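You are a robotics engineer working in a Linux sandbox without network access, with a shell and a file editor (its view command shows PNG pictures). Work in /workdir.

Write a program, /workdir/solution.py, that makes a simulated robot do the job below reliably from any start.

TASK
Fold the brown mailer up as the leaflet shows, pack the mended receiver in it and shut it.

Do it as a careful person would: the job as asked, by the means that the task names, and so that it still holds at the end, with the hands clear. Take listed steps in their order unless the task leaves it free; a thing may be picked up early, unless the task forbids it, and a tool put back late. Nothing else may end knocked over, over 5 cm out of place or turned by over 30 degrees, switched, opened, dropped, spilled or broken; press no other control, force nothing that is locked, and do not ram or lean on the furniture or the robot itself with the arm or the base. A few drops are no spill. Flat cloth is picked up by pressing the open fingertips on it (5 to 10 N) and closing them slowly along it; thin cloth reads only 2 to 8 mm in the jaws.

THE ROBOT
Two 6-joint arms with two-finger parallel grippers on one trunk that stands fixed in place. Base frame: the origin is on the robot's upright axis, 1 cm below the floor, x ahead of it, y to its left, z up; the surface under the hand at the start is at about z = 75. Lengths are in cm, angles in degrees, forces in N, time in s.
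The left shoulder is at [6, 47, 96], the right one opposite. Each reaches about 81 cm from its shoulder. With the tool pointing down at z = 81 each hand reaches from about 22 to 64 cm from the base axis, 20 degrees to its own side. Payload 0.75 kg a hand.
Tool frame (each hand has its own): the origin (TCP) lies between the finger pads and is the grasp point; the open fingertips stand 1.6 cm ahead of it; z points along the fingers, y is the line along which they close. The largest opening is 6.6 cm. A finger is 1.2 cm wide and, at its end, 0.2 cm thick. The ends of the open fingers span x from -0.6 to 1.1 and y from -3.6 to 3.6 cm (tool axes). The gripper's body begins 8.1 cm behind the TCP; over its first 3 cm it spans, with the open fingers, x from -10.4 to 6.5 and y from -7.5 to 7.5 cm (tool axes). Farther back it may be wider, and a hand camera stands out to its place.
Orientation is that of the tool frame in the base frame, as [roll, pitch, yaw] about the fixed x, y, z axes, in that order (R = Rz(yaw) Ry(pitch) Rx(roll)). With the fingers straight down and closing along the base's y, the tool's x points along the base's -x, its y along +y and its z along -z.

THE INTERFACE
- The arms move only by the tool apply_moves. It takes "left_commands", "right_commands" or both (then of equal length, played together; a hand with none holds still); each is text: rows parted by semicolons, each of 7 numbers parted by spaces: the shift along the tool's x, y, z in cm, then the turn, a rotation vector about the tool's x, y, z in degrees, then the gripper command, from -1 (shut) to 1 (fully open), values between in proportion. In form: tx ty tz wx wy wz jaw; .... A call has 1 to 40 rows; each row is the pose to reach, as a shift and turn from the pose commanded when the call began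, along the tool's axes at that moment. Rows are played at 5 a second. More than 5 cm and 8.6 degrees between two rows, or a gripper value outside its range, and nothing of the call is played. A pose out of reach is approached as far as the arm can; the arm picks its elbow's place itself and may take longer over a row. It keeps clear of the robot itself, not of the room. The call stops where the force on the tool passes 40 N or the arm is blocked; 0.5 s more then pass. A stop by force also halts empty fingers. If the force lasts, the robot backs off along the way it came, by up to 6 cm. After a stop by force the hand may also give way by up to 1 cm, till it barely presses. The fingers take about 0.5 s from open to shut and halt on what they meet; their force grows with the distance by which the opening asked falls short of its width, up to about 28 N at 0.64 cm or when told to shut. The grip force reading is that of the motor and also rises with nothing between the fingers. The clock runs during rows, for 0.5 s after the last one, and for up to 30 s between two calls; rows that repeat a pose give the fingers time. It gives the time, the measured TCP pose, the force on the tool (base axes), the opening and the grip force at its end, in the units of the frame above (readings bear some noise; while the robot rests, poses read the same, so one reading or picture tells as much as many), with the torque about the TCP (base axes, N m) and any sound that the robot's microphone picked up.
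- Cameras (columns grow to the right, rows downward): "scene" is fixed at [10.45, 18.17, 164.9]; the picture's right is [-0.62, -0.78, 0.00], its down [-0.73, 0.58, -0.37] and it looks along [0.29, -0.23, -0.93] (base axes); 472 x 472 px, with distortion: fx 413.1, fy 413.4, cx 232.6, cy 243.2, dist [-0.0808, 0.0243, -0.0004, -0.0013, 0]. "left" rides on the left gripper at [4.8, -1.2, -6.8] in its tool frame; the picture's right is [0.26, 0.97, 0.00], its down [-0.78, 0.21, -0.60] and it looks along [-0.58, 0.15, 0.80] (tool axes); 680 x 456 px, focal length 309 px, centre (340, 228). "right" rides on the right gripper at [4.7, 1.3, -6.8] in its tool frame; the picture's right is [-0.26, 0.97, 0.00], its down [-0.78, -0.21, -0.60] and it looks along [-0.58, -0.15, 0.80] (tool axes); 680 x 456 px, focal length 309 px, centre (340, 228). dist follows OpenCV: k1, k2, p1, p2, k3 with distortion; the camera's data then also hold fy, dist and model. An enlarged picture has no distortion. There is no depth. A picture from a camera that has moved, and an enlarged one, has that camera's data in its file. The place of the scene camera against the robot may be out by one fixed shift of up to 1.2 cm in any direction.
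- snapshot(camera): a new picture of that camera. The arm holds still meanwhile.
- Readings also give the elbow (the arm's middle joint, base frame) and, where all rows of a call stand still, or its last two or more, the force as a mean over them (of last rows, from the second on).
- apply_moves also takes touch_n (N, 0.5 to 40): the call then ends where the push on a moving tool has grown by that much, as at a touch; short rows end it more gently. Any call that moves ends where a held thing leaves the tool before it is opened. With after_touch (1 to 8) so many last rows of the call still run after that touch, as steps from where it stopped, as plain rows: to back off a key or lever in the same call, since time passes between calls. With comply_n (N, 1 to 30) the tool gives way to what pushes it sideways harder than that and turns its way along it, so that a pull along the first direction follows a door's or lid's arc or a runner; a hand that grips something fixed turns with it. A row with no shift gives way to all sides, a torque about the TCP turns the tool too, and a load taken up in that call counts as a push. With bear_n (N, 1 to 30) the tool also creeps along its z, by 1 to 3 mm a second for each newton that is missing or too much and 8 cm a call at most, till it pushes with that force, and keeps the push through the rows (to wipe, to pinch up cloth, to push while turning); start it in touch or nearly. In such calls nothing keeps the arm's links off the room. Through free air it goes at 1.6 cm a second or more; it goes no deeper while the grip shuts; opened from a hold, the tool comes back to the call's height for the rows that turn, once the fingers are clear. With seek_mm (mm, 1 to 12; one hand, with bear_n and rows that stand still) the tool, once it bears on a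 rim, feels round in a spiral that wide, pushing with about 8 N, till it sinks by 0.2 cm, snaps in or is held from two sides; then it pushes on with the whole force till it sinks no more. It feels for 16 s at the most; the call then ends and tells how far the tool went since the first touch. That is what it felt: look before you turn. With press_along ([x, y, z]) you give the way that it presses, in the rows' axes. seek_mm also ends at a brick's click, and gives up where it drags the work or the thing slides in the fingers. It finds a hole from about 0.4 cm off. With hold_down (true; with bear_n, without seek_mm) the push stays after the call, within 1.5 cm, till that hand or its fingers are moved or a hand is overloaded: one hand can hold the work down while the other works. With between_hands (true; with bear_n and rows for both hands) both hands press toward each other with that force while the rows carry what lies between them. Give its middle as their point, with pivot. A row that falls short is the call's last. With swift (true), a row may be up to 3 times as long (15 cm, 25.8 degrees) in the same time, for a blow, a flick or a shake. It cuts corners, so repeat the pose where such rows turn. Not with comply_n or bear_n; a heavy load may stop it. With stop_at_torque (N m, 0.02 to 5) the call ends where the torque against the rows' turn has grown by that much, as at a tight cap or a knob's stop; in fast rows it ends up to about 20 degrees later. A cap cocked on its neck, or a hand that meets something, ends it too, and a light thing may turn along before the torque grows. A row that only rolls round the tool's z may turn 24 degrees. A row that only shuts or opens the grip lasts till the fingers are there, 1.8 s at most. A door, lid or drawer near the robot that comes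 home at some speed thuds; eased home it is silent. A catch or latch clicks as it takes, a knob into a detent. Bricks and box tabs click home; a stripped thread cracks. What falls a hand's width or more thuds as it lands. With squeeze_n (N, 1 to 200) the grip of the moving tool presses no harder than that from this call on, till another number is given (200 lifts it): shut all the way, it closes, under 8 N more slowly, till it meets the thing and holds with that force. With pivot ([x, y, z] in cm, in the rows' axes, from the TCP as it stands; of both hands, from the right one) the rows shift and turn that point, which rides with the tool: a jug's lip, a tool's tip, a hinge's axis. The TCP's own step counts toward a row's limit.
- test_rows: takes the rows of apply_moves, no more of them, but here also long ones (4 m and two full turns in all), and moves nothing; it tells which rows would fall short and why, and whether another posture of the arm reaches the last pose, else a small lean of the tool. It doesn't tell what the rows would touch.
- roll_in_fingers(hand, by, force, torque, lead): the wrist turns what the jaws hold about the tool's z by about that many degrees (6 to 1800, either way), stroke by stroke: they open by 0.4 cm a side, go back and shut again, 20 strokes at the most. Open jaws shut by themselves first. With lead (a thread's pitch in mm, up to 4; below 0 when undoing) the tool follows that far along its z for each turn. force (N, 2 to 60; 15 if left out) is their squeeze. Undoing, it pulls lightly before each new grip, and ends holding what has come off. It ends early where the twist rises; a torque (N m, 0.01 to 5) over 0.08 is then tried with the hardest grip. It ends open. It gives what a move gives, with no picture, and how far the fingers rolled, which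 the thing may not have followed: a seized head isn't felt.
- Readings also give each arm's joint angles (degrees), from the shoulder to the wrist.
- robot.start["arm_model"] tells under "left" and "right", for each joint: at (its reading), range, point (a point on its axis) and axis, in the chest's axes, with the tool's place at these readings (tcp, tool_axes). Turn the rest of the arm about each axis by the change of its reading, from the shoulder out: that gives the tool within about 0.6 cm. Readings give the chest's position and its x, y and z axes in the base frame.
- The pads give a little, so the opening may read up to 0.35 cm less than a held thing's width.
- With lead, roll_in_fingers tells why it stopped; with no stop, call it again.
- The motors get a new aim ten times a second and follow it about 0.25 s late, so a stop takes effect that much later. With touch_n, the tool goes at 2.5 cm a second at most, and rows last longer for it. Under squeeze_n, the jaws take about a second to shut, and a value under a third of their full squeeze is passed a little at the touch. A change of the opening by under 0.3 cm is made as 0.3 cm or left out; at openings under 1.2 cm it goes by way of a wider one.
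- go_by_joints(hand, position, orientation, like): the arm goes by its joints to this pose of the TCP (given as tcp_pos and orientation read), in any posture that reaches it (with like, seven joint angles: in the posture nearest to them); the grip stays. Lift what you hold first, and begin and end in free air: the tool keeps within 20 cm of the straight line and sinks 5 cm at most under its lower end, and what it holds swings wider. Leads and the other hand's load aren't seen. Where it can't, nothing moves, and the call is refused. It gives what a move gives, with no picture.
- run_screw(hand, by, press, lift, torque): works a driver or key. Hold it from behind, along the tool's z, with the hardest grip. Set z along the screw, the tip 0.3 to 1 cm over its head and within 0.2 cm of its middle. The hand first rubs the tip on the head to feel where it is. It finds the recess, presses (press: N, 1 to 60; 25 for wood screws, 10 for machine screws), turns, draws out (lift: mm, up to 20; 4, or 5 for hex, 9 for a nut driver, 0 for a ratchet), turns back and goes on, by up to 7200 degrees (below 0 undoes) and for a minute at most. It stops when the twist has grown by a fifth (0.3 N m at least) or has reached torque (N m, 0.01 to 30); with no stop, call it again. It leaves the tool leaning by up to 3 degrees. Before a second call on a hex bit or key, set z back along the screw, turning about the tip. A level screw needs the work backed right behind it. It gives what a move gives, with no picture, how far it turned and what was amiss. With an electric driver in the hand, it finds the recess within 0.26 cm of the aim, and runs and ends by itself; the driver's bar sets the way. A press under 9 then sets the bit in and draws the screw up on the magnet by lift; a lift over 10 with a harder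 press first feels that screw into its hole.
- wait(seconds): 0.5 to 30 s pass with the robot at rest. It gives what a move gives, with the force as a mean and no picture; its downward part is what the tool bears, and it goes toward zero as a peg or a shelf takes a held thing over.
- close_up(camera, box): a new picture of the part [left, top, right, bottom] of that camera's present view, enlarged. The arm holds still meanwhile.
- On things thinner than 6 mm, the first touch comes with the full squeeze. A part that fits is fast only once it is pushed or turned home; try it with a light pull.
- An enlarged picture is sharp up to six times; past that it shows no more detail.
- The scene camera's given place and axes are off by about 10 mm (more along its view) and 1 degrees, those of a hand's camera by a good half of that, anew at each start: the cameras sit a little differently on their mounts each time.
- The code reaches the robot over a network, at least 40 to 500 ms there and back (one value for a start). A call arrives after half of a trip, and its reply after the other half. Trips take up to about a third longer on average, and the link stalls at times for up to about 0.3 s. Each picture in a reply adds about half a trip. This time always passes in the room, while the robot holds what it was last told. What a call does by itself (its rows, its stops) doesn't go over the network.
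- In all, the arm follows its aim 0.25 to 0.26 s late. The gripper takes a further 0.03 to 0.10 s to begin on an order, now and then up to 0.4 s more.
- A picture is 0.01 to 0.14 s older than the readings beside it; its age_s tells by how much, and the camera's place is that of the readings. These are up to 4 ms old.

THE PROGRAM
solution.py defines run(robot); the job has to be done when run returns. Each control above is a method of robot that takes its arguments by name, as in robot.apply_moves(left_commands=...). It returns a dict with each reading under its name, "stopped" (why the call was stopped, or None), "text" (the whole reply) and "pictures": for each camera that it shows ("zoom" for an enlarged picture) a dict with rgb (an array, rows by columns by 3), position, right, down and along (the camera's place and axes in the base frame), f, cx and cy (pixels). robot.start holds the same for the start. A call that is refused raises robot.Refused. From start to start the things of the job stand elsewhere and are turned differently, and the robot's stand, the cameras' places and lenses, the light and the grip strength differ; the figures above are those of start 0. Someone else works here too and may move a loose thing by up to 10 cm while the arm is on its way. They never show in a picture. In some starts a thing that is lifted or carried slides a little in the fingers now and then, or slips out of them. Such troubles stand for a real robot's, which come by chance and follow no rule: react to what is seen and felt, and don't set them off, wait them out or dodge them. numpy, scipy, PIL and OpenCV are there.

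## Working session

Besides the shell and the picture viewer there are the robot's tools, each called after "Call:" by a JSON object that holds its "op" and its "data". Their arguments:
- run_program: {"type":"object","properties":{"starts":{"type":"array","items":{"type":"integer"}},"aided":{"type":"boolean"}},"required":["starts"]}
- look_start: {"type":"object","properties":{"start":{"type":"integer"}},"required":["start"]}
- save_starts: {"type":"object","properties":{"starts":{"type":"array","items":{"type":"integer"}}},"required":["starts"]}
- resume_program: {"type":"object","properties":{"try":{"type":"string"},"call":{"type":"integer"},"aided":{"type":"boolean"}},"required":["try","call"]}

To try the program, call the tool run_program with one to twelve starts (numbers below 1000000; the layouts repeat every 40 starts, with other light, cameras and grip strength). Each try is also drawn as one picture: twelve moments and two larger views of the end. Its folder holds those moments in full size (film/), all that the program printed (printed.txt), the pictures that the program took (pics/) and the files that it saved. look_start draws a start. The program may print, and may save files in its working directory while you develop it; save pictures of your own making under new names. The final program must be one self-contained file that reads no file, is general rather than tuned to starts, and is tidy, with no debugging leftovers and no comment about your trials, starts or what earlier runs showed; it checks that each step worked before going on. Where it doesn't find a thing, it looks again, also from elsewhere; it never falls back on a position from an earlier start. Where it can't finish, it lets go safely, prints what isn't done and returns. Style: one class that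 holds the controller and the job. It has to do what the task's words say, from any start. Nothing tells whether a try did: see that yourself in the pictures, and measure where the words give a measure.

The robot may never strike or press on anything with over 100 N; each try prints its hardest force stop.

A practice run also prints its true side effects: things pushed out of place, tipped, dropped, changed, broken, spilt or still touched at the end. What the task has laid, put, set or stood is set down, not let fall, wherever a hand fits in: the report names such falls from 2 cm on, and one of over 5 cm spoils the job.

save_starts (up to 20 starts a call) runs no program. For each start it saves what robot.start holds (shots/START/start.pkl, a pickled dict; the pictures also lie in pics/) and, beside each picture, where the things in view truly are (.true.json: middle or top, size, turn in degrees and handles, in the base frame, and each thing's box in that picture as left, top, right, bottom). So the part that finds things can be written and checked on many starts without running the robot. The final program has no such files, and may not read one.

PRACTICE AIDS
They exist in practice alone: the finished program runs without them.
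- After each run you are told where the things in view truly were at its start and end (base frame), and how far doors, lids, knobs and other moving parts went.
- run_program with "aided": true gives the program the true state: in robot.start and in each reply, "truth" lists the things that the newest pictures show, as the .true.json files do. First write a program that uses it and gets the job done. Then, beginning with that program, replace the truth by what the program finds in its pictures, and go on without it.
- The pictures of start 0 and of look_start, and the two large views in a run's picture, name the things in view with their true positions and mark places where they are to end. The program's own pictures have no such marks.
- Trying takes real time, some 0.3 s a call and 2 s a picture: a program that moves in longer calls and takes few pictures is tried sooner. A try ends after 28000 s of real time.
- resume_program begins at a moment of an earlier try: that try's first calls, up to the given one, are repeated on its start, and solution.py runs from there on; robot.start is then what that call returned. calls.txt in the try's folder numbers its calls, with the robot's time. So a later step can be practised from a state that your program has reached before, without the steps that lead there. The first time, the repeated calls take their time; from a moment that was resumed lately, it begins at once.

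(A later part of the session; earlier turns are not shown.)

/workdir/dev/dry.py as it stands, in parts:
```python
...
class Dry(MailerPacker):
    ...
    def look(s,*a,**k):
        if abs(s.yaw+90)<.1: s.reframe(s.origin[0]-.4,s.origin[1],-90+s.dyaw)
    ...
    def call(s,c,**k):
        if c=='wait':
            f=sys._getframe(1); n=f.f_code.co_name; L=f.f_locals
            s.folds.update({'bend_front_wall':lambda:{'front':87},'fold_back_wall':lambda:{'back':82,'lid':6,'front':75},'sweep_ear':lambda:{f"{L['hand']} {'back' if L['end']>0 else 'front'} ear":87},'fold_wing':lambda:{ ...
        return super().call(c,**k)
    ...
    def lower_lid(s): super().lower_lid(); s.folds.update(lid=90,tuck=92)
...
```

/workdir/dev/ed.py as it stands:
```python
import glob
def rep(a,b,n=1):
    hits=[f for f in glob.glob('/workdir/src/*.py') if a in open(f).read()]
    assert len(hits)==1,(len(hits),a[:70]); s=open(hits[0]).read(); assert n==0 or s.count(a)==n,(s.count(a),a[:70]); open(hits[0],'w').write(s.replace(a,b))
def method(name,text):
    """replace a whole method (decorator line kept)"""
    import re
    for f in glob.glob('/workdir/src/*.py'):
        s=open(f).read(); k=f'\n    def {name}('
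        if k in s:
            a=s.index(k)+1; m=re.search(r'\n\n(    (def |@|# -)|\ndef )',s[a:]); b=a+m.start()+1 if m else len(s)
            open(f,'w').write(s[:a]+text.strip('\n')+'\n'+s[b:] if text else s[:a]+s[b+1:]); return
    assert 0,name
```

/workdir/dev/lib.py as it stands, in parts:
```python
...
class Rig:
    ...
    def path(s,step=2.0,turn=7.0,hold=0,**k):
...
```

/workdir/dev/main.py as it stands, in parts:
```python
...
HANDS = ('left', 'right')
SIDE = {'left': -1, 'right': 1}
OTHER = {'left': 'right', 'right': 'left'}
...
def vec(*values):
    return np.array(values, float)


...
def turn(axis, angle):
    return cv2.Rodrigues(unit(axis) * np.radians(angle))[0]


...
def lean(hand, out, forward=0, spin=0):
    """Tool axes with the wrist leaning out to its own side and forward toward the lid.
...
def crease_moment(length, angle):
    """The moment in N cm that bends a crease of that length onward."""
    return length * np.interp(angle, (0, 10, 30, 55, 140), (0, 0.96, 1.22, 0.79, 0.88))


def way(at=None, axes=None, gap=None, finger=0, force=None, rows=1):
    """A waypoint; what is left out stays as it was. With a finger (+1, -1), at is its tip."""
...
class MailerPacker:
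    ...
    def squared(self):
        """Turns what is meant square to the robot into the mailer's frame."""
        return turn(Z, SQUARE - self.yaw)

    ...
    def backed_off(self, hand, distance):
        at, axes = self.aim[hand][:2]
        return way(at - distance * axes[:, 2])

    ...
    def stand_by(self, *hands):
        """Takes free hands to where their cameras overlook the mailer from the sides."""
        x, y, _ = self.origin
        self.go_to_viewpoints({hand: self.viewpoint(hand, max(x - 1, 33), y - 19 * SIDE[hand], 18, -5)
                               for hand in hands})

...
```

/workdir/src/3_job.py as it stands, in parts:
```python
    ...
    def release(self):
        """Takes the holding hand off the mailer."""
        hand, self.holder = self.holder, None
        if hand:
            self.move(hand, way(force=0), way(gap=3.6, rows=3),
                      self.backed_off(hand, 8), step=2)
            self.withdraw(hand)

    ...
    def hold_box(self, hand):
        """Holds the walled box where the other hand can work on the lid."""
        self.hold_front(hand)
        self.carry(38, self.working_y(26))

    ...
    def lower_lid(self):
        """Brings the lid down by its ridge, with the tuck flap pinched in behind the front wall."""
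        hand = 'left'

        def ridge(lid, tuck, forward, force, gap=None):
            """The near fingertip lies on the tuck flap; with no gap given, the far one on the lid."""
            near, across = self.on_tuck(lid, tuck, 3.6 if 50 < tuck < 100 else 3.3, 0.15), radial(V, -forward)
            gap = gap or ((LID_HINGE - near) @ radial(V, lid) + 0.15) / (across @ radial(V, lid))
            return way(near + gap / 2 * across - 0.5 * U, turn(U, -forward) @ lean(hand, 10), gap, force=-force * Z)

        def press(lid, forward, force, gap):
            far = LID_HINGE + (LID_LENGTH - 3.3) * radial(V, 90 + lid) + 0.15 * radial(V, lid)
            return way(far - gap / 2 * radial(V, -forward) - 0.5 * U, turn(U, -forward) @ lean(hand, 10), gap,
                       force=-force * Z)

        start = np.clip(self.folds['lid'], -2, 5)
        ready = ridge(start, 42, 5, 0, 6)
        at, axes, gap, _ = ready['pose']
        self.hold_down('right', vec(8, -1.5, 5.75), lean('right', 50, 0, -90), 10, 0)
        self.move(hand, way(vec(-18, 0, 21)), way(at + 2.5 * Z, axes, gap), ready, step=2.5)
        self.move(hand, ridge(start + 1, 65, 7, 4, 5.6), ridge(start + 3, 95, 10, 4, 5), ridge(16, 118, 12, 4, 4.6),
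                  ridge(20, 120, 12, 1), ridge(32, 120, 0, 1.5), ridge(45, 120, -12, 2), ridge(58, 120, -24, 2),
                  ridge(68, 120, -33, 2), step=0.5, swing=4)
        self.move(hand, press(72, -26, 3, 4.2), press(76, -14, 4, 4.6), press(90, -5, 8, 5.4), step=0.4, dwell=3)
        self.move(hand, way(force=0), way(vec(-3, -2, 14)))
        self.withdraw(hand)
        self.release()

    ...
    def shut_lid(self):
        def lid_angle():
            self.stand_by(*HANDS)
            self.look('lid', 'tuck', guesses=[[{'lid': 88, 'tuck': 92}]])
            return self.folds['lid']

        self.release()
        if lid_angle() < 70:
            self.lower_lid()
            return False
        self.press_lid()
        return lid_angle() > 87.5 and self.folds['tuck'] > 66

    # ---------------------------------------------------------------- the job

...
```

```bash
cd /workdir; python3 - <<'E'
import sys; sys.path.insert(0,'dev')
from ed import *
method('fold_wing','''    def sweep_wing(self, hand):
        """A finger's slanting back bears on the wing's edge, so that its crease yields before the lid's."""
        side, lid = SIDE[hand], np.clip(self.folds['lid'], -6, 8)
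        slipped_off = 12 < self.folds[f'{hand} wing'] < 70 and lid < 7

        def behind(a, effort=0, back=0):
            along, normal = (turn(Z, -side * b) @ (side * U) for b in (a, a + 90))
            axes = self.squared() @ turn(Z, -side * np.interp(a, (0, 45, 120), (18, 29, 26))) @ lean(hand, 70, 0, -20)
            hinge = vec(side * 7.21, np.interp(a, (0, 40, 100, 150), (4.9, 4.6, 4.9, 5.2)) - 0.06 * lid,
                        np.interp(a, (50, 100), (9.5, 10.3)))
            clear = np.interp(a, (0, 50, 90, 160), (1.1, 0.4, 0.25, 0.4))
            radius = np.interp(a, (40, 90), (3.4, 3.6)) - 0.5 * slipped_off
            return way(hinge + radius * along - clear * normal + back * vec(side, 0, 0.8), axes, 0,
                       force=effort * crease_moment(9.2, a) / np.interp(a, (30, 60), (4.3, 3.5)) * normal)

        self.hold_box(OTHER[hand])
        self.move(hand, behind(-25, back=5), behind(-25), step=2)
        self.move(hand, *(behind(a, 1) for a in range(0, 151, 15)), step=0.5)
        self.call('wait', seconds=5)
        self.move(hand, *map(behind, (135, 110, 85, 65)), behind(65, back=7), step=1)
        self.stand_by(hand)
        self.release()

    def fold_wing(self, hand):
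        self.look('lid', f'{hand} wing')
        if self.folds[f'{hand} wing'] > 78:
            return True
        self.sweep_wing(hand)
        return False
''')
rep('''        start = np.clip(self.folds['lid'], -2, 5)
        ready = ridge(start, 42, 5, 0, 6)
''','''        start = np.clip(self.folds['lid'], -2, 45)
        ahead = max(start - 5, 0)
        ready = ridge(start, 42, 5 - ahead, 0, 6)
''')
rep('''        self.move(hand, ridge(start + 1, 65, 7, 4, 5.6), ridge(start + 3, 95, 10, 4, 5), ridge(16, 118, 12, 4, 4.6),
                  ridge(20, 120, 12, 1), ridge(32, 120, 0, 1.5), ridge(45, 120, -12, 2), ridge(58, 120, -24, 2),
                  ridge(68, 120, -33, 2), step=0.5, swing=4)
''','''        self.move(hand, ridge(start + 1, 65, 7 - ahead, 4, 5.6), ridge(start + 3, 95, 10 - ahead, 4, 5),
                  ridge(16 + ahead, 118, 12 - ahead, 4, 4.6),
                  *(ridge(lid, 120, 30.3 - 0.935 * lid, min(lid / 21, 2))
                    for lid in (20, 32, 45, 58, 68) if lid > 16 + ahead), step=0.5, swing=4)
''')
rep('''        if lid_angle() < 70:
            self.lower_lid()
            return False
''','''        if lid_angle() < 70:
            self.lower_lid()
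            if lid_angle() < 16:  # a wing has landed on its side wall
                self.look('lid', 'left wing', 'right wing')
                self.sweep_wing(min(HANDS, key=lambda hand: self.folds[f'{hand} wing']))
            return False
''')
E
cat > dev/x_lid.py <<'E'
class Exp(Dev):
    cut=0
    def move(s,hand,*points,**o):
        f=traceback.extract_stack()[-2].name
        if f=='lower_lid' and s.cut<3:
            if len(points)==8: s.cut=1; points=points[:7]
            elif s.cut==1: s.cut=2; points=[way(gap=6.6,force=0),s.backed_off(hand,7)]
            elif s.cut==2: s.cut=3; points=[way(vec(-3,-6,20))]
        super().move(hand,*points,**o)
E
sed -i "s/'fold_wing':/'sweep_wing':/" dev/dry.py; ./dryall | cut -c1-200; ./build dev "resume='114_start57/step14',cls=Exp" dev/x_lid.py; sed -n 1,448p src/2_vision.py | grep -n "def "
```

```text
back wall crack_back_wall r body 1.2
back wall hold_down r body 1.2
back wall hold_front r body 1.5
front wall bend_front_wall l body 1.1
left back ear hold_front r body 1.0
left front ear sweep_ear l body 1.2
left side wall latch_side_wall dummy/rail 0.2
mailer out lay_out_blank r body 0.2
receiver pack_receiver r body 1.1
receiver aside pick_receiver r wheels -0.6
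right front ear sweep_ear r body 1.0
right side wall latch_side_wall dummy/rail -0.1
right wing travel r jump -55.8
4:    def nominal_mount(hand):
11:    def project(view, points):
25:    def nudged(view, change):
31:    def sample(image, pixels, outside=0.0):
34:    def on_level(self, view, pixels, height):
42:    def place_camera(self, view):
47:    def snapshot(self, camera):
59:    def with_colours(view):
66:    def classes(self, view):
73:    def table_grid(self, spacing):
80:    def sample_blank(self):
95:    def panel_at(self, points):
99:    def find_blank(self, views):
121:    def outline_in(self, view, points, tangents):
127:    def best_shift(self, image, pixels, normals, reach, width):
136:    def peaks(strength, preference, offsets):
144:    def fit_camera(self, view, points, found, normals, start, stiffness, tolerance):
145:        def misfit(change):
150:    def fit_mount(self, hand, views):
175:    def gauge_camera(self, view):
205:    def fit_arms(self, views):
216:        def misfit(values):
235:    def note_table_colour(self, views):
246:    def survey_table(self, views):
259:        def border(outward, sideways, distances, span):
277:    def weigh(self, view, thing, other):
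297:    def mailer_view(self, view):
308:    def unevenness(view, polygons):
318:    def panel_frames(folds):
327:    def shape_score(self, view, polygons, points, tangents, blur):
340:    def mailer_score(self, views, state, blur):
366:    def climb(score, state, steps, scales):
383:    def fit_mailer(self, views, guesses):
385:        def score(state, blur):
399:    def look(self, *hinges, guesses=(), cameras=HANDS):
412:    def receiver_score(self, view, state, blur):
423:    def spot_receiver(self, view):
438:            def score(state, blur):
```

Call:
{"op": "resume_program", "data": {"try": "114_start57", "call": 319, "aided": true}}

```text
start 57: the program ran to its end; ended at 1058 s after 49 calls; force stops 0; side effects: none; picture: runs/119_start57/film.png
truly, at the start (base frame, cm): brown mailer middle [37.3, 1.2, 73.6], turned -65.0 degrees; mended receiver middle [35.2, -26.5, 74.6], turned 86.0 degrees; brown mailer inside top [37.7, 1.3, 73.7], turned -65.0 degrees; brown mailer left outer wall middle [32.7, 11.1, 73.6], turned to -0.0 degrees (shut 90.0, open 0.0); brown mailer front wall middle [30.3, -2.1, 73.6], turned to 0.0 degrees (shut 90.0, open 0.0); brown mailer left front ear middle [26.1, 7.2, 73.6], turned to -0.0 degrees (shut 90.0, open 0.0); brown mailer left wall top middle [31.5, 13.9, 73.6], turned to -0.0 degrees (shut 90.0, open 0.0); brown mailer left back ear middle [40.0, 13.6, 73.6], turned to 0.0 degrees (shut 90.0, open 0.0); brown mailer back wall middle [44.4, 4.4, 73.6], turned to -0.0 degrees (shut 90.0, open 0.0); brown mailer left inner wall middle [30.3, 16.5, 73.6], turned to -0.0 degrees (shut 90.0, open 0.0); brown mailer right front ear middle [34.7, -11.3, 73.6], turned to -0.0 degrees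 (shut 90.0, open 0.0); brown mailer right inner wall middle [44.4, -14.2, 73.6], turned to -0.0 degrees (shut 90.0, open 0.0); brown mailer right wall top middle [43.2, -11.5, 73.6], turned to -0.0 degrees (shut 90.0, open 0.0); brown mailer right outer wall middle [42.0, -8.8, 73.6], turned to -0.0 degrees (shut 90.0, open 0.0); brown mailer left lid wing middle [47.6, 15.9, 73.6], turned to 0.0 degrees (shut 90.0, open 0.0); brown mailer lid middle [51.4, 7.6, 73.6], turned to -0.0 degrees (shut 90.0, open 0.0)
truly, at the end (base frame, cm): brown mailer left wall top middle [37.2, 12.7, 78.9], turned to 86.9 degrees (shut 90.0, open 0.0); brown mailer right wall top middle [37.3, -3.3, 78.8], turned to 94.3 degrees (shut 90.0, open 0.0); brown mailer left outer wall middle [37.1, 13.0, 76.2], turned to 89.5 degrees (shut 90.0, open 0.0); brown mailer right outer wall middle [37.4, -3.7, 76.2], turned to 89.5 degrees (shut 90.0, open 0.0); brown mailer left lid wing middle [37.2, 11.9, 76.7], turned to 88.8 degrees (shut 90.0, open 0.0); brown mailer right lid wing middle [37.4, -2.5, 76.7], turned to 89.1 degrees (shut 90.0, open 0.0); brown mailer left inner wall middle [37.2, 12.3, 76.3], turned to 92.3 degrees (shut 90.0, open 0.0); brown mailer right inner wall middle [37.3, -3.0, 76.2], turned to 84.9 degrees (shut 90.0, open 0.0); brown mailer lid middle [37.3, 4.7, 78.6], turned to 91.4 degrees (shut 90.0, open 0.0); brown mailer front wall middle [32.1, 4.6, 76.2], turned to 89.3 degrees (shut 90.0, open 0.0); brown mailer tuck flap middle [32.4, 4.6, 76.1], turned to 88.1 degrees (shut 90.0, open 0.0); brown mailer back wall middle [42.3, 4.7, 76.2], turned to 91.2 degrees (shut 90.0, open 0.0); racing wheel middle [31.2, -41.6, 77.0], turned -4.0 degrees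; racing wheel middle [39.5, -42.2, 77.0], turned -4.0 degrees; wheel board middle [35.0, -45.3, 74.0], turned -94.0 degrees; car battery middle [52.2, -42.2, 74.5], turned -94.0 degrees
truly, parts that move: brown mailer left outer wall turns from 90 (shut) to 0 (open) degrees: -0 at the start, -0 to 89.5 on the way, 89.5 at the end; brown mailer front wall turns from 90 (shut) to 0 (open) degrees: 0 at the start, 0 to 90.5 on the way, 89.3 at the end; brown mailer left front ear turns from 90 (shut) to 0 (open) degrees: -0 at the start, -0 to 89.4 on the way, 89.4 at the end; brown mailer left wall top turns from 90 (shut) to 0 (open) degrees: -0 at the start, -0 to 86.9 on the way, 86.9 at the end; brown mailer left back ear turns from 90 (shut) to 0 (open) degrees: 0 at the start, 0 to 89.4 on the way, 89.4 at the end; brown mailer back wall turns from 90 (shut) to 0 (open) degrees: -0 at the start, -0 to 91.3 on the way, 91.2 at the end; brown mailer left inner wall turns from 90 (shut) to 0 (open) degrees: -0 at the start, -0 to 92.3 on the way, 92.3 at the end; brown mailer right front ear turns from 90 (shut) to 0 (open) degrees: -0 at the start, -0 to 89.5 on the way, 89.4 at the end
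The receiver is packed and the mailer is shut.
```

```bash
cd /workdir; cat runs/119_start57/log.txt | grep -v -E "travel|withdraw|hold_front|carry" | cut -c1-150
```

```text
== 14 folding the right wing n319 clock898 real0
  look 321 at[ 37.1   3.7  73.4 -90.2] err[ 0.6 -0.3 -0.1 -1.2] LID=4/? rw=2/1 1s
  look 321 at[ 37.1   3.7  73.4 -90.2] err[ 0.6 -0.3 -0.1 -1.2] FW=90/? 1s
    . 327 sweep_wing r[ 0.2  0.  -0.1]g0.0
    . 328 sweep_wing r[ 0.2  0.4 -0. ]g0.0 LID=0 rw=152
    . 330 sweep_wing r[-0. -0.  0.]g0.0 LID=3 rw=89
    . 332 release l[ 0.  -0.1 -0. ]g3.6 lw=86
  look 336 at[ 37.8   4.1  73.4 -90.8] err[ 0.6 -0.3 -0.1 -0.8] LID=4/? rw=90/89 1s
== 15 shutting the lid n336 clock949 real63
  look 336 at[ 37.7   4.1  73.4 -90.8] err[ 0.5 -0.3 -0.1 -0.8] LID=4/? tk=53/54 1s
    . 337 hold_down r[ 0.1  0.  -0.1]g0.0
    . 338 hold_down r[-0.   0.  -0.1]g0.0
    . 339 lower_lid l[ 0.1  0.  -0.1]g5.9
    . 340 lower_lid l[ 0.1 -0.1  0.4]g3.6 LID=54 tk=122
    . 341 lower_lid l[ 0.  -0.1 -0.1]g6.6 LID=26 tk=68
    . 342 lower_lid l[0.2 0.  0.1]g6.6
    . 345 release r[ 0.  -0.1 -0.1]g3.6 LID=21
  look 349 at[ 36.8   4.4  73.4 -90. ] err[-0.4 -0.3 -0.1 -1. ] LID=16/21 tk=78/68 1s
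  look 349 at[ 36.9   4.4  73.4 -90. ] err[-0.4 -0.3 -0.1 -1. ] LID=16/21 tk=76/68 1s
    . 350 hold_down r[ 0.1  0.2 -0.1]g0.0
    . 351 hold_down r[ 0.   0.1 -0.1]g0.0
    . 352 lower_lid l[ 0.2 -0.2 -0. ]g6.0
    . 353 lower_lid l[ 0.1 -0.1 -0.1]g3.6 LID=72 tk=108 lw=88
    . 354 lower_lid l[-0.3  0.3 -0.1]g5.2 LID=91 tk=88
    . 355 lower_lid l[ 0.1 -0.   0.1]g5.2
    . 358 release r[ 0.1 -0.1 -0.1]g3.6
  look 362 at[ 37.7   4.4  73.4 -90. ] err[ 0.4 -0.3 -0.1 -1. ] LID=94/91 tk=84/88 1s
  look 362 at[ 37.7   4.4  73.4 -90. ] err[ 0.4 -0.3 -0.1 -1. ] LID=93/91 tk=76/88 1s
    . 364 press_lid l[-0.   0.  -0.2]g6.5
    . 365 press_lid l[0.1 0.2 0.1]g6.6
  look 368 at[ 37.6   4.4  73.4 -90.2] err[ 0.3 -0.3 -0.1 -1.2] LID=92/91 tk=76/88 1s
END n368 clock1057 real159 FW=89 BW=91 LID=91 tk=88 lfe=89 lbe=89 lw=89 lO=90 lT=87 lI=92 rfe=89 rbe=89 rw=89 rO=90 rT=94 rI=85
```

```bash
cd /workdir; sed -i 's/if lid_angle() < 16:  # a wing/if lid_angle() < 13:  # a wing/' src/3_job.py; ./build dev ""
```

```text
(no output)
```

Call:
{"op": "run_program", "data": {"starts": [70,71,72,74,75,77,78,79,62,21], "aided": true}}

```text
start 70: the program ran to its end; ended at 1107 s after 354 calls; force stops 0; side effects: none; picture: runs/120_start70/film.png
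truly, at the start (base frame, cm): brown mailer middle [38.2, 13.9, 73.6], turned -116.0 degrees; mended receiver middle [41.8, -16.3, 74.7], turned -172.0 degrees; brown mailer inside top [38.6, 13.7, 73.8], turned -116.0 degrees; brown mailer right inner wall middle [30.7, -1.3, 73.6], turned to -0.0 degrees (shut 90.0, open 0.0); brown mailer right wall top middle [32.0, 1.3, 73.6], turned to -0.0 degrees (shut 90.0, open 0.0); brown mailer right back ear middle [40.6, 1.3, 73.6], turned to 0.0 degrees (shut 90.0, open 0.0); brown mailer right outer wall middle [33.4, 4.0, 73.6], turned to -0.0 degrees (shut 90.0, open 0.0); brown mailer right lid wing middle [48.1, -1.2, 73.6], turned to 0.0 degrees (shut 90.0, open 0.0); brown mailer front wall middle [31.3, 17.3, 73.6], turned to 0.0 degrees (shut 90.0, open 0.0); brown mailer left outer wall middle [43.1, 23.7, 73.6], turned to -0.0 degrees (shut 90.0, open 0.0); brown mailer left front ear middle [35.9, 26.4, 73.6], turned to -0.0 degrees (shut 90.0, open 0.0); brown mailer right front ear middle [26.8, 8.1, 73.6], turned to -0.0 degrees (shut 90.0, open 0.0); brown mailer left wall top middle [44.4, 26.4, 73.6], turned to -0.0 degrees (shut 90.0, open 0.0); brown mailer back wall middle [45.2, 10.4, 73.6], turned to -0.0 degrees (shut 90.0, open 0.0); brown mailer left back ear middle [49.6, 19.6, 73.6], turned to 0.0 degrees (shut 90.0, open 0.0); brown mailer left inner wall middle [45.7, 29.0, 73.6], turned to -0.0 degrees (shut 90.0, open 0.0)
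truly, at the end (base frame, cm): brown mailer left wall top middle [37.3, 11.3, 79.0], turned to 80.6 degrees (shut 90.0, open 0.0); brown mailer right wall top middle [37.8, -4.7, 78.9], turned to 94.2 degrees (shut 90.0, open 0.0); brown mailer left outer wall middle [37.3, 11.6, 76.3], turned to 89.5 degrees (shut 90.0, open 0.0); brown mailer right outer wall middle [37.8, -5.1, 76.3], turned to 89.5 degrees (shut 90.0, open 0.0); brown mailer left lid wing middle [37.4, 10.5, 76.8], turned to 88.8 degrees (shut 90.0, open 0.0); brown mailer left inner wall middle [37.3, 10.9, 76.5], turned to 98.5 degrees (shut 90.0, open 0.0); brown mailer right lid wing middle [37.9, -4.0, 76.8], turned to 88.8 degrees (shut 90.0, open 0.0); brown mailer right inner wall middle [37.8, -4.4, 76.3], turned to 85.0 degrees (shut 90.0, open 0.0); brown mailer lid middle [37.6, 3.3, 78.7], turned to 91.5 degrees (shut 90.0, open 0.0); brown mailer front wall middle [32.4, 3.1, 76.2], turned to 89.3 degrees (shut 90.0, open 0.0); brown mailer tuck flap middle [32.7, 3.1, 76.2], turned to 88.0 degrees (shut 90.0, open 0.0); brown mailer back wall middle [42.7, 3.4, 76.3], turned to 91.2 degrees (shut 90.0, open 0.0); racing wheel middle [38.8, -36.5, 77.1], turned -4.0 degrees; racing wheel middle [30.5, -35.9, 77.1], turned -4.0 degrees; wheel board middle [34.3, -39.6, 74.1], turned -94.0 degrees; car battery middle [51.4, -36.6, 74.6], turned -94.0 degrees
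truly, parts that move: brown mailer right inner wall turns from 90 (shut) to 0 (open) degrees: -0 at the start, -0 to 109.2 on the way, 85 at the end; brown mailer right wall top turns from 90 (shut) to 0 (open) degrees: -0 at the start, -0.5 to 98.2 on the way, 94.2 at the end; brown mailer right back ear turns from 90 (shut) to 0 (open) degrees: 0 at the start, -27.8 to 154 on the way, 89.4 at the end; brown mailer right outer wall turns from 90 (shut) to 0 (open) degrees: -0 at the start, -0 to 90.4 on the way, 89.5 at the end; brown mailer right lid wing turns from 90 (shut) to 0 (open) degrees: 0 at the start, 0 to 148.3 on the way, 88.8 at the end; brown mailer front wall turns from 90 (shut) to 0 (open) degrees: 0 at the start, 0 to 156 on the way, 89.3 at the end; brown mailer left outer wall turns from 90 (shut) to 0 (open) degrees: -0 at the start, -0 to 89.6 on the way, 89.5 at the end; brown mailer left front ear turns from 90 (shut) to 0 (open) degrees: -0 at the start, -62.9 to 147.6 on the way, 89.4 at the end
The receiver is packed and the mailer is shut.

start 71: the program ran to its end; ended at 974 s after 350 calls; force stops 0; side effects: none; picture: runs/120_start71/film.png
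truly, at the start (base frame, cm): brown mailer middle [33.9, 15.2, 73.8], turned -105.0 degrees; mended receiver middle [45.6, -10.4, 74.9], turned 73.0 degrees; brown mailer inside top [34.3, 15.1, 74.0], turned -105.0 degrees; brown mailer right inner wall middle [29.6, -1.2, 73.8], turned to -0.0 degrees (shut 90.0, open 0.0); brown mailer right wall top middle [30.3, 1.6, 73.8], turned to -0.0 degrees (shut 90.0, open 0.0); brown mailer right back ear middle [38.7, 3.3, 73.8], turned to 0.0 degrees (shut 90.0, open 0.0); brown mailer right outer wall middle [31.1, 4.5, 73.8], turned to -0.0 degrees (shut 90.0, open 0.0); brown mailer right lid wing middle [46.6, 2.4, 73.8], turned to 0.0 degrees (shut 90.0, open 0.0); brown mailer right front ear middle [23.9, 7.2, 73.8], turned to -0.0 degrees (shut 90.0, open 0.0); brown mailer left inner wall middle [38.2, 31.5, 73.8], turned to -0.0 degrees (shut 90.0, open 0.0); brown mailer back wall middle [41.4, 13.2, 73.8], turned to -0.0 degrees (shut 90.0, open 0.0); brown mailer left wall top middle [37.4, 28.7, 73.8], turned to -0.0 degrees (shut 90.0, open 0.0); brown mailer lid middle [48.8, 11.3, 73.8], turned to -0.0 degrees (shut 90.0, open 0.0); brown mailer left outer wall middle [36.7, 25.8, 73.8], turned to -0.0 degrees (shut 90.0, open 0.0); brown mailer left back ear middle [43.9, 23.1, 73.8], turned to 0.0 degrees (shut 90.0, open 0.0); brown mailer front wall middle [26.4, 17.1, 73.8], turned to 0.0 degrees (shut 90.0, open 0.0)
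truly, at the end (base frame, cm): brown mailer right wall top middle [38.2, -4.5, 79.1], turned to 89.2 degrees (shut 90.0, open 0.0); brown mailer left wall top middle [37.8, 11.6, 79.2], turned to 82.3 degrees (shut 90.0, open 0.0); brown mailer right outer wall middle [38.2, -4.8, 76.5], turned to 89.5 degrees (shut 90.0, open 0.0); brown mailer right lid wing middle [38.3, -3.7, 77.0], turned to 88.8 degrees (shut 90.0, open 0.0); brown mailer left outer wall middle [37.8, 11.9, 76.5], turned to 89.5 degrees (shut 90.0, open 0.0); brown mailer right inner wall middle [38.2, -4.1, 76.6], turned to 90.0 degrees (shut 90.0, open 0.0); brown mailer left lid wing middle [37.9, 10.8, 77.0], turned to 88.8 degrees (shut 90.0, open 0.0); brown mailer left inner wall middle [37.9, 11.2, 76.7], turned to 96.9 degrees (shut 90.0, open 0.0); brown mailer lid middle [38.1, 3.6, 78.9], turned to 91.5 degrees (shut 90.0, open 0.0); brown mailer front wall middle [32.9, 3.4, 76.4], turned to 89.3 degrees (shut 90.0, open 0.0); brown mailer tuck flap middle [33.2, 3.4, 76.4], turned to 88.0 degrees (shut 90.0, open 0.0); brown mailer back wall middle [43.1, 3.7, 76.5], turned to 91.2 degrees (shut 90.0, open 0.0); racing wheel middle [32.8, -35.6, 77.3], turned -4.0 degrees; racing wheel middle [41.2, -36.1, 77.3], turned -4.0 degrees; wheel board middle [36.7, -39.2, 74.3], turned -94.0 degrees; racing wheel middle [32.4, -42.4, 77.3], turned 176.0 degrees
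truly, parts that move: brown mailer right inner wall turns from 90 (shut) to 0 (open) degrees: -0 at the start, -0 to 108 on the way, 90 at the end; brown mailer right wall top turns from 90 (shut) to 0 (open) degrees: -0 at the start, -0.5 to 98.1 on the way, 89.2 at the end; brown mailer right back ear turns from 90 (shut) to 0 (open) degrees: 0 at the start, -27.8 to 150.8 on the way, 89.4 at the end; brown mailer right outer wall turns from 90 (shut) to 0 (open) degrees: -0 at the start, -0 to 90.5 on the way, 89.5 at the end; brown mailer right lid wing turns from 90 (shut) to 0 (open) degrees: 0 at the start, 0 to 148.9 on the way, 88.8 at the end; brown mailer right front ear turns from 90 (shut) to 0 (open) degrees: -0 at the start, -54.8 to 150.8 on the way, 89.4 at the end; brown mailer left inner wall turns from 90 (shut) to 0 (open) degrees: -0 at the start, -0 to 110.1 on the way, 96.9 at the end; brown mailer back wall turns from 90 (shut) to 0 (open) degrees: -0 at the start, -0 to 141.6 on the way, 91.2 at the end
The receiver is packed and the mailer is shut.

start 72: the program ran to its end; ended at 1068 s after 346 calls; force stops 0; side effects: none; picture: runs/120_start72/film.png
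truly, at the start (base frame, cm): brown mailer middle [36.5, 15.4, 73.6], turned -65.0 degrees; mended receiver middle [37.5, -19.5, 74.7], turned 55.0 degrees; brown mailer inside top [36.9, 15.6, 73.8], turned -65.0 degrees; brown mailer right front ear middle [33.8, 3.0, 73.6], turned to -0.0 degrees (shut 90.0, open 0.0); brown mailer right inner wall middle [43.6, 0.1, 73.6], turned to -0.0 degrees (shut 90.0, open 0.0); brown mailer right wall top middle [42.3, 2.7, 73.6], turned to -0.0 degrees (shut 90.0, open 0.0); brown mailer right outer wall middle [41.1, 5.4, 73.6], turned to -0.0 degrees (shut 90.0, open 0.0); brown mailer front wall middle [29.5, 12.2, 73.6], turned to 0.0 degrees (shut 90.0, open 0.0); brown mailer left outer wall middle [32.0, 25.4, 73.6], turned to -0.0 degrees (shut 90.0, open 0.0); brown mailer left back ear middle [39.3, 27.9, 73.6], turned to 0.0 degrees (shut 90.0, open 0.0); brown mailer right back ear middle [47.8, 9.3, 73.6], turned to 0.0 degrees (shut 90.0, open 0.0); brown mailer left wall top middle [30.7, 28.2, 73.6], turned to -0.0 degrees (shut 90.0, open 0.0); brown mailer back wall middle [43.6, 18.7, 73.6], turned to -0.0 degrees (shut 90.0, open 0.0); brown mailer left front ear middle [25.3, 21.6, 73.6], turned to -0.0 degrees (shut 90.0, open 0.0); brown mailer left inner wall middle [29.5, 30.8, 73.6], turned to -0.0 degrees (shut 90.0, open 0.0); brown mailer left lid wing middle [46.9, 30.2, 73.6], turned to 0.0 degrees (shut 90.0, open 0.0)
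truly, at the end (base frame, cm): brown mailer left wall top middle [37.2, 12.2, 79.0], turned to 81.2 degrees (shut 90.0, open 0.0); brown mailer right wall top middle [37.5, -3.9, 79.0], turned to 85.9 degrees (shut 90.0, open 0.0); brown mailer left outer wall middle [37.2, 12.5, 76.3], turned to 89.5 degrees (shut 90.0, open 0.0); brown mailer right outer wall middle [37.5, -4.2, 76.3], turned to 89.5 degrees (shut 90.0, open 0.0); brown mailer left lid wing middle [37.3, 11.4, 76.8], turned to 88.8 degrees (shut 90.0, open 0.0); brown mailer left inner wall middle [37.2, 11.8, 76.5], turned to 97.9 degrees (shut 90.0, open 0.0); brown mailer right lid wing middle [37.5, -3.1, 76.8], turned to 88.8 degrees (shut 90.0, open 0.0); brown mailer right inner wall middle [37.5, -3.5, 76.4], turned to 93.3 degrees (shut 90.0, open 0.0); brown mailer lid middle [37.4, 4.1, 78.7], turned to 91.5 degrees (shut 90.0, open 0.0); brown mailer front wall middle [32.2, 4.0, 76.2], turned to 89.3 degrees (shut 90.0, open 0.0); brown mailer tuck flap middle [32.5, 4.1, 76.2], turned to 88.0 degrees (shut 90.0, open 0.0); brown mailer back wall middle [42.4, 4.2, 76.3], turned to 91.2 degrees (shut 90.0, open 0.0); racing wheel middle [31.7, -35.9, 77.1], turned -2.0 degrees; racing wheel middle [40.1, -36.1, 77.1], turned -2.0 degrees; wheel board middle [35.7, -39.4, 74.1], turned -92.0 degrees; car battery middle [52.7, -35.7, 74.6], turned -92.0 degrees
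truly, parts that move: brown mailer right front ear turns from 90 (shut) to 0 (open) degrees: -0 at the start, -38.2 to 150.2 on the way, 89.4 at the end; brown mailer right inner wall turns from 90 (shut) to 0 (open) degrees: -0 at the start, -0 to 109.2 on the way, 93.3 at the end; brown mailer right wall top turns from 90 (shut) to 0 (open) degrees: -0 at the start, -0.6 to 98.1 on the way, 85.9 at the end; brown mailer right outer wall turns from 90 (shut) to 0 (open) degrees: -0 at the start, -0 to 90.4 on the way, 89.5 at the end; brown mailer front wall turns from 90 (shut) to 0 (open) degrees: 0 at the start, 0 to 149.2 on the way, 89.3 at the end; brown mailer left outer wall turns from 90 (shut) to 0 (open) degrees: -0 at the start, -0 to 90.5 on the way, 89.5 at the end; brown mailer left back ear turns from 90 (shut) to 0 (open) degrees: 0 at the start, -28.5 to 150.1 on the way, 89.5 at the end; brown mailer right back ear turns from 90 (shut) to 0 (open) degrees: 0 at the start, -28.5 to 151.5 on the way, 89.4 at the end
The receiver is packed and the mailer is shut.

start 74: the program ran to its end; ended at 1002 s after 362 calls; force stops 0; side effects: none; picture: runs/120_start74/film.png
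truly, at the start (base frame, cm): brown mailer middle [34.2, 18.7, 74.4], turned -91.0 degrees; mended receiver middle [46.3, -6.1, 75.4], turned -15.0 degrees; brown mailer inside top [34.6, 18.7, 74.5], turned -91.0 degrees; brown mailer right inner wall middle [33.8, 1.8, 74.4], turned to -0.0 degrees (shut 90.0, open 0.0); brown mailer right wall top middle [33.9, 4.7, 74.4], turned to -0.0 degrees (shut 90.0, open 0.0); brown mailer right front ear middle [26.3, 8.7, 74.4], turned to -0.0 degrees (shut 90.0, open 0.0); brown mailer left back ear middle [42.1, 28.8, 74.4], turned to 0.0 degrees (shut 90.0, open 0.0); brown mailer right outer wall middle [34.0, 7.7, 74.4], turned to -0.0 degrees (shut 90.0, open 0.0); brown mailer left wall top middle [34.5, 32.7, 74.4], turned to -0.0 degrees (shut 90.0, open 0.0); brown mailer left outer wall middle [34.5, 29.7, 74.4], turned to -0.0 degrees (shut 90.0, open 0.0); brown mailer left inner wall middle [34.6, 35.6, 74.4], turned to -0.0 degrees (shut 90.0, open 0.0); brown mailer left lid wing middle [49.9, 27.5, 74.4], turned to 0.0 degrees (shut 90.0, open 0.0); brown mailer right back ear middle [41.7, 8.3, 74.4], turned to 0.0 degrees (shut 90.0, open 0.0); brown mailer back wall middle [42.0, 18.6, 74.4], turned to -0.0 degrees (shut 90.0, open 0.0); brown mailer left front ear middle [26.8, 29.1, 74.4], turned to -0.0 degrees (shut 90.0, open 0.0); brown mailer lid middle [49.7, 18.4, 74.4], turned to -0.0 degrees (shut 90.0, open 0.0)
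truly, at the end (base frame, cm): brown mailer right wall top middle [37.5, -4.4, 79.7], turned to 94.3 degrees (shut 90.0, open 0.0); brown mailer left wall top middle [37.1, 11.6, 79.7], turned to 82.3 degrees (shut 90.0, open 0.0); brown mailer right outer wall middle [37.5, -4.7, 77.1], turned to 89.5 degrees (shut 90.0, open 0.0); brown mailer right lid wing middle [37.5, -3.6, 77.5], turned to 88.8 degrees (shut 90.0, open 0.0); brown mailer left outer wall middle [37.1, 12.0, 77.1], turned to 89.5 degrees (shut 90.0, open 0.0); brown mailer right inner wall middle [37.5, -4.0, 77.1], turned to 84.9 degrees (shut 90.0, open 0.0); brown mailer left lid wing middle [37.2, 10.9, 77.5], turned to 88.8 degrees (shut 90.0, open 0.0); brown mailer left inner wall middle [37.1, 11.3, 77.2], turned to 96.8 degrees (shut 90.0, open 0.0); brown mailer lid middle [37.4, 3.6, 79.4], turned to 91.5 degrees (shut 90.0, open 0.0); brown mailer front wall middle [32.1, 3.5, 77.0], turned to 89.3 degrees (shut 90.0, open 0.0); brown mailer tuck flap middle [32.4, 3.5, 76.9], turned to 88.0 degrees (shut 90.0, open 0.0); racing wheel middle [39.9, -34.4, 77.8], turned 2.0 degrees; racing wheel middle [31.5, -34.7, 77.8], turned 2.0 degrees; brown mailer back wall middle [42.4, 3.7, 77.0], turned to 91.2 degrees (shut 90.0, open 0.0); wheel board middle [35.7, -37.9, 74.8], turned -88.0 degrees; car battery middle [52.4, -33.1, 75.3], turned -88.0 degrees
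truly, parts that move: brown mailer right inner wall turns from 90 (shut) to 0 (open) degrees: -0 at the start, -0 to 109.2 on the way, 84.9 at the end; brown mailer right wall top turns from 90 (shut) to 0 (open) degrees: -0 at the start, -0.6 to 98.3 on the way, 94.3 at the end; brown mailer right front ear turns from 90 (shut) to 0 (open) degrees: -0 at the start, -33.5 to 149.1 on the way, 89.4 at the end; brown mailer left back ear turns from 90 (shut) to 0 (open) degrees: 0 at the start, -28.1 to 147.7 on the way, 89.5 at the end; brown mailer right outer wall turns from 90 (shut) to 0 (open) degrees: -0 at the start, -0 to 90.4 on the way, 89.5 at the end; brown mailer left wall top turns from 90 (shut) to 0 (open) degrees: -0 at the start, -0 to 98.4 on the way, 82.3 at the end; brown mailer left outer wall turns from 90 (shut) to 0 (open) degrees: -0 at the start, -0 to 90.2 on the way, 89.5 at the end; brown mailer left inner wall turns from 90 (shut) to 0 (open) degrees: -0 at the start, -0 to 104.5 on the way, 96.8 at the end
The receiver is packed and the mailer is shut.

start 75: the program ran to its end; ended at 948 s after 350 calls; force stops 0; side effects: none; picture: runs/120_start75/film.png
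truly, at the start (base frame, cm): brown mailer middle [30.4, 10.5, 75.1], turned -104.0 degrees; mended receiver middle [43.8, -16.4, 76.2], turned 59.0 degrees; brown mailer inside top [30.8, 10.4, 75.3], turned -104.0 degrees; brown mailer left outer wall middle [33.1, 21.1, 75.1], turned to -0.0 degrees (shut 90.0, open 0.0); brown mailer back wall middle [37.9, 8.5, 75.1], turned to -0.0 degrees (shut 90.0, open 0.0); brown mailer left back ear middle [40.3, 18.5, 75.1], turned to 0.0 degrees (shut 90.0, open 0.0); brown mailer left wall top middle [33.8, 24.0, 75.1], turned to -0.0 degrees (shut 90.0, open 0.0); brown mailer front wall middle [22.8, 12.4, 75.1], turned to 0.0 degrees (shut 90.0, open 0.0); brown mailer left front ear middle [25.5, 22.3, 75.1], turned to -0.0 degrees (shut 90.0, open 0.0); brown mailer left inner wall middle [34.6, 26.8, 75.1], turned to -0.0 degrees (shut 90.0, open 0.0); brown mailer right inner wall middle [26.2, -5.9, 75.1], turned to -0.0 degrees (shut 90.0, open 0.0); brown mailer right wall top middle [26.9, -3.1, 75.1], turned to -0.0 degrees (shut 90.0, open 0.0); brown mailer right outer wall middle [27.6, -0.2, 75.1], turned to -0.0 degrees (shut 90.0, open 0.0); brown mailer right back ear middle [35.2, -1.3, 75.1], turned to 0.0 degrees (shut 90.0, open 0.0); brown mailer left lid wing middle [47.7, 15.5, 75.1], turned to 0.0 degrees (shut 90.0, open 0.0); brown mailer lid middle [45.3, 6.6, 75.1], turned to -0.0 degrees (shut 90.0, open 0.0)
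truly, at the end (base frame, cm): brown mailer left wall top middle [37.4, 11.7, 80.5], turned to 87.8 degrees (shut 90.0, open 0.0); brown mailer right wall top middle [37.6, -4.3, 80.4], turned to 94.2 degrees (shut 90.0, open 0.0); brown mailer left outer wall middle [37.4, 12.1, 77.8], turned to 89.5 degrees (shut 90.0, open 0.0); brown mailer right outer wall middle [37.6, -4.6, 77.8], turned to 89.5 degrees (shut 90.0, open 0.0); brown mailer left lid wing middle [37.5, 11.0, 78.3], turned to 88.8 degrees (shut 90.0, open 0.0); brown mailer left inner wall middle [37.4, 11.4, 77.9], turned to 91.4 degrees (shut 90.0, open 0.0); brown mailer right lid wing middle [37.6, -3.5, 78.3], turned to 88.8 degrees (shut 90.0, open 0.0); brown mailer right inner wall middle [37.6, -3.9, 77.8], turned to 85.0 degrees (shut 90.0, open 0.0); brown mailer lid middle [37.6, 3.7, 80.2], turned to 91.5 degrees (shut 90.0, open 0.0); brown mailer front wall middle [32.3, 3.7, 77.8], turned to 89.3 degrees (shut 90.0, open 0.0); brown mailer tuck flap middle [32.6, 3.7, 77.7], turned to 88.0 degrees (shut 90.0, open 0.0); brown mailer back wall middle [42.6, 3.8, 77.8], turned to 91.2 degrees (shut 90.0, open 0.0); racing wheel middle [43.2, -40.1, 78.6], turned 5.0 degrees; wheel board middle [39.2, -43.9, 75.6], turned -85.0 degrees; car battery middle [55.7, -38.2, 76.1], turned -85.0 degrees; racing wheel middle [35.4, -47.6, 78.6], turned -175.0 degrees
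truly, parts that move: brown mailer left outer wall turns from 90 (shut) to 0 (open) degrees: -0 at the start, -0 to 90.4 on the way, 89.5 at the end; brown mailer back wall turns from 90 (shut) to 0 (open) degrees: -0 at the start, -0 to 148.8 on the way, 91.2 at the end; brown mailer left back ear turns from 90 (shut) to 0 (open) degrees: 0 at the start, -30 to 148 on the way, 89.4 at the end; brown mailer left wall top turns from 90 (shut) to 0 (open) degrees: -0 at the start, -0 to 98.4 on the way, 87.8 at the end; brown mailer front wall turns from 90 (shut) to 0 (open) degrees: 0 at the start, 0 to 148.8 on the way, 89.3 at the end; brown mailer left front ear turns from 90 (shut) to 0 (open) degrees: -0 at the start, -36.5 to 153 on the way, 89.4 at the end; brown mailer left inner wall turns from 90 (shut) to 0 (open) degrees: -0 at the start, -0 to 109 on the way, 91.4 at the end; brown mailer right inner wall turns from 90 (shut) to 0 (open) degrees: -0 at the start, -0 to 109.2 on the way, 85 at the end
The receiver is packed and the mailer is shut.

start 77: the program ran to its end; ended at 939 s after 340 calls; force stops 0; side effects: none; picture: runs/120_start77/film.png
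truly, at the start (base frame, cm): brown mailer middle [36.2, 15.5, 73.6], turned -114.0 degrees; mended receiver middle [43.6, -10.4, 74.6], turned 179.0 degrees; brown mailer inside top [36.5, 15.3, 73.7], turned -114.0 degrees; brown mailer right inner wall middle [29.2, 0.1, 73.6], turned to -0.0 degrees (shut 90.0, open 0.0); brown mailer right wall top middle [30.4, 2.8, 73.6], turned to -0.0 degrees (shut 90.0, open 0.0); brown mailer right outer wall middle [31.6, 5.5, 73.6], turned to -0.0 degrees (shut 90.0, open 0.0); brown mailer front wall middle [29.1, 18.7, 73.6], turned to 0.0 degrees (shut 90.0, open 0.0); brown mailer left outer wall middle [40.7, 25.5, 73.6], turned to -0.0 degrees (shut 90.0, open 0.0); brown mailer left front ear middle [33.4, 28.0, 73.6], turned to -0.0 degrees (shut 90.0, open 0.0); brown mailer right front ear middle [25.0, 9.3, 73.6], turned to -0.0 degrees (shut 90.0, open 0.0); brown mailer right back ear middle [38.9, 3.0, 73.6], turned to 0.0 degrees (shut 90.0, open 0.0); brown mailer left wall top middle [41.9, 28.3, 73.6], turned to -0.0 degrees (shut 90.0, open 0.0); brown mailer left back ear middle [47.4, 21.7, 73.6], turned to 0.0 degrees (shut 90.0, open 0.0); brown mailer back wall middle [43.3, 12.3, 73.6], turned to -0.0 degrees (shut 90.0, open 0.0); brown mailer left inner wall middle [43.1, 30.9, 73.6], turned to -0.0 degrees (shut 90.0, open 0.0); brown mailer right lid wing middle [46.6, 0.8, 73.6], turned to 0.0 degrees (shut 90.0, open 0.0)
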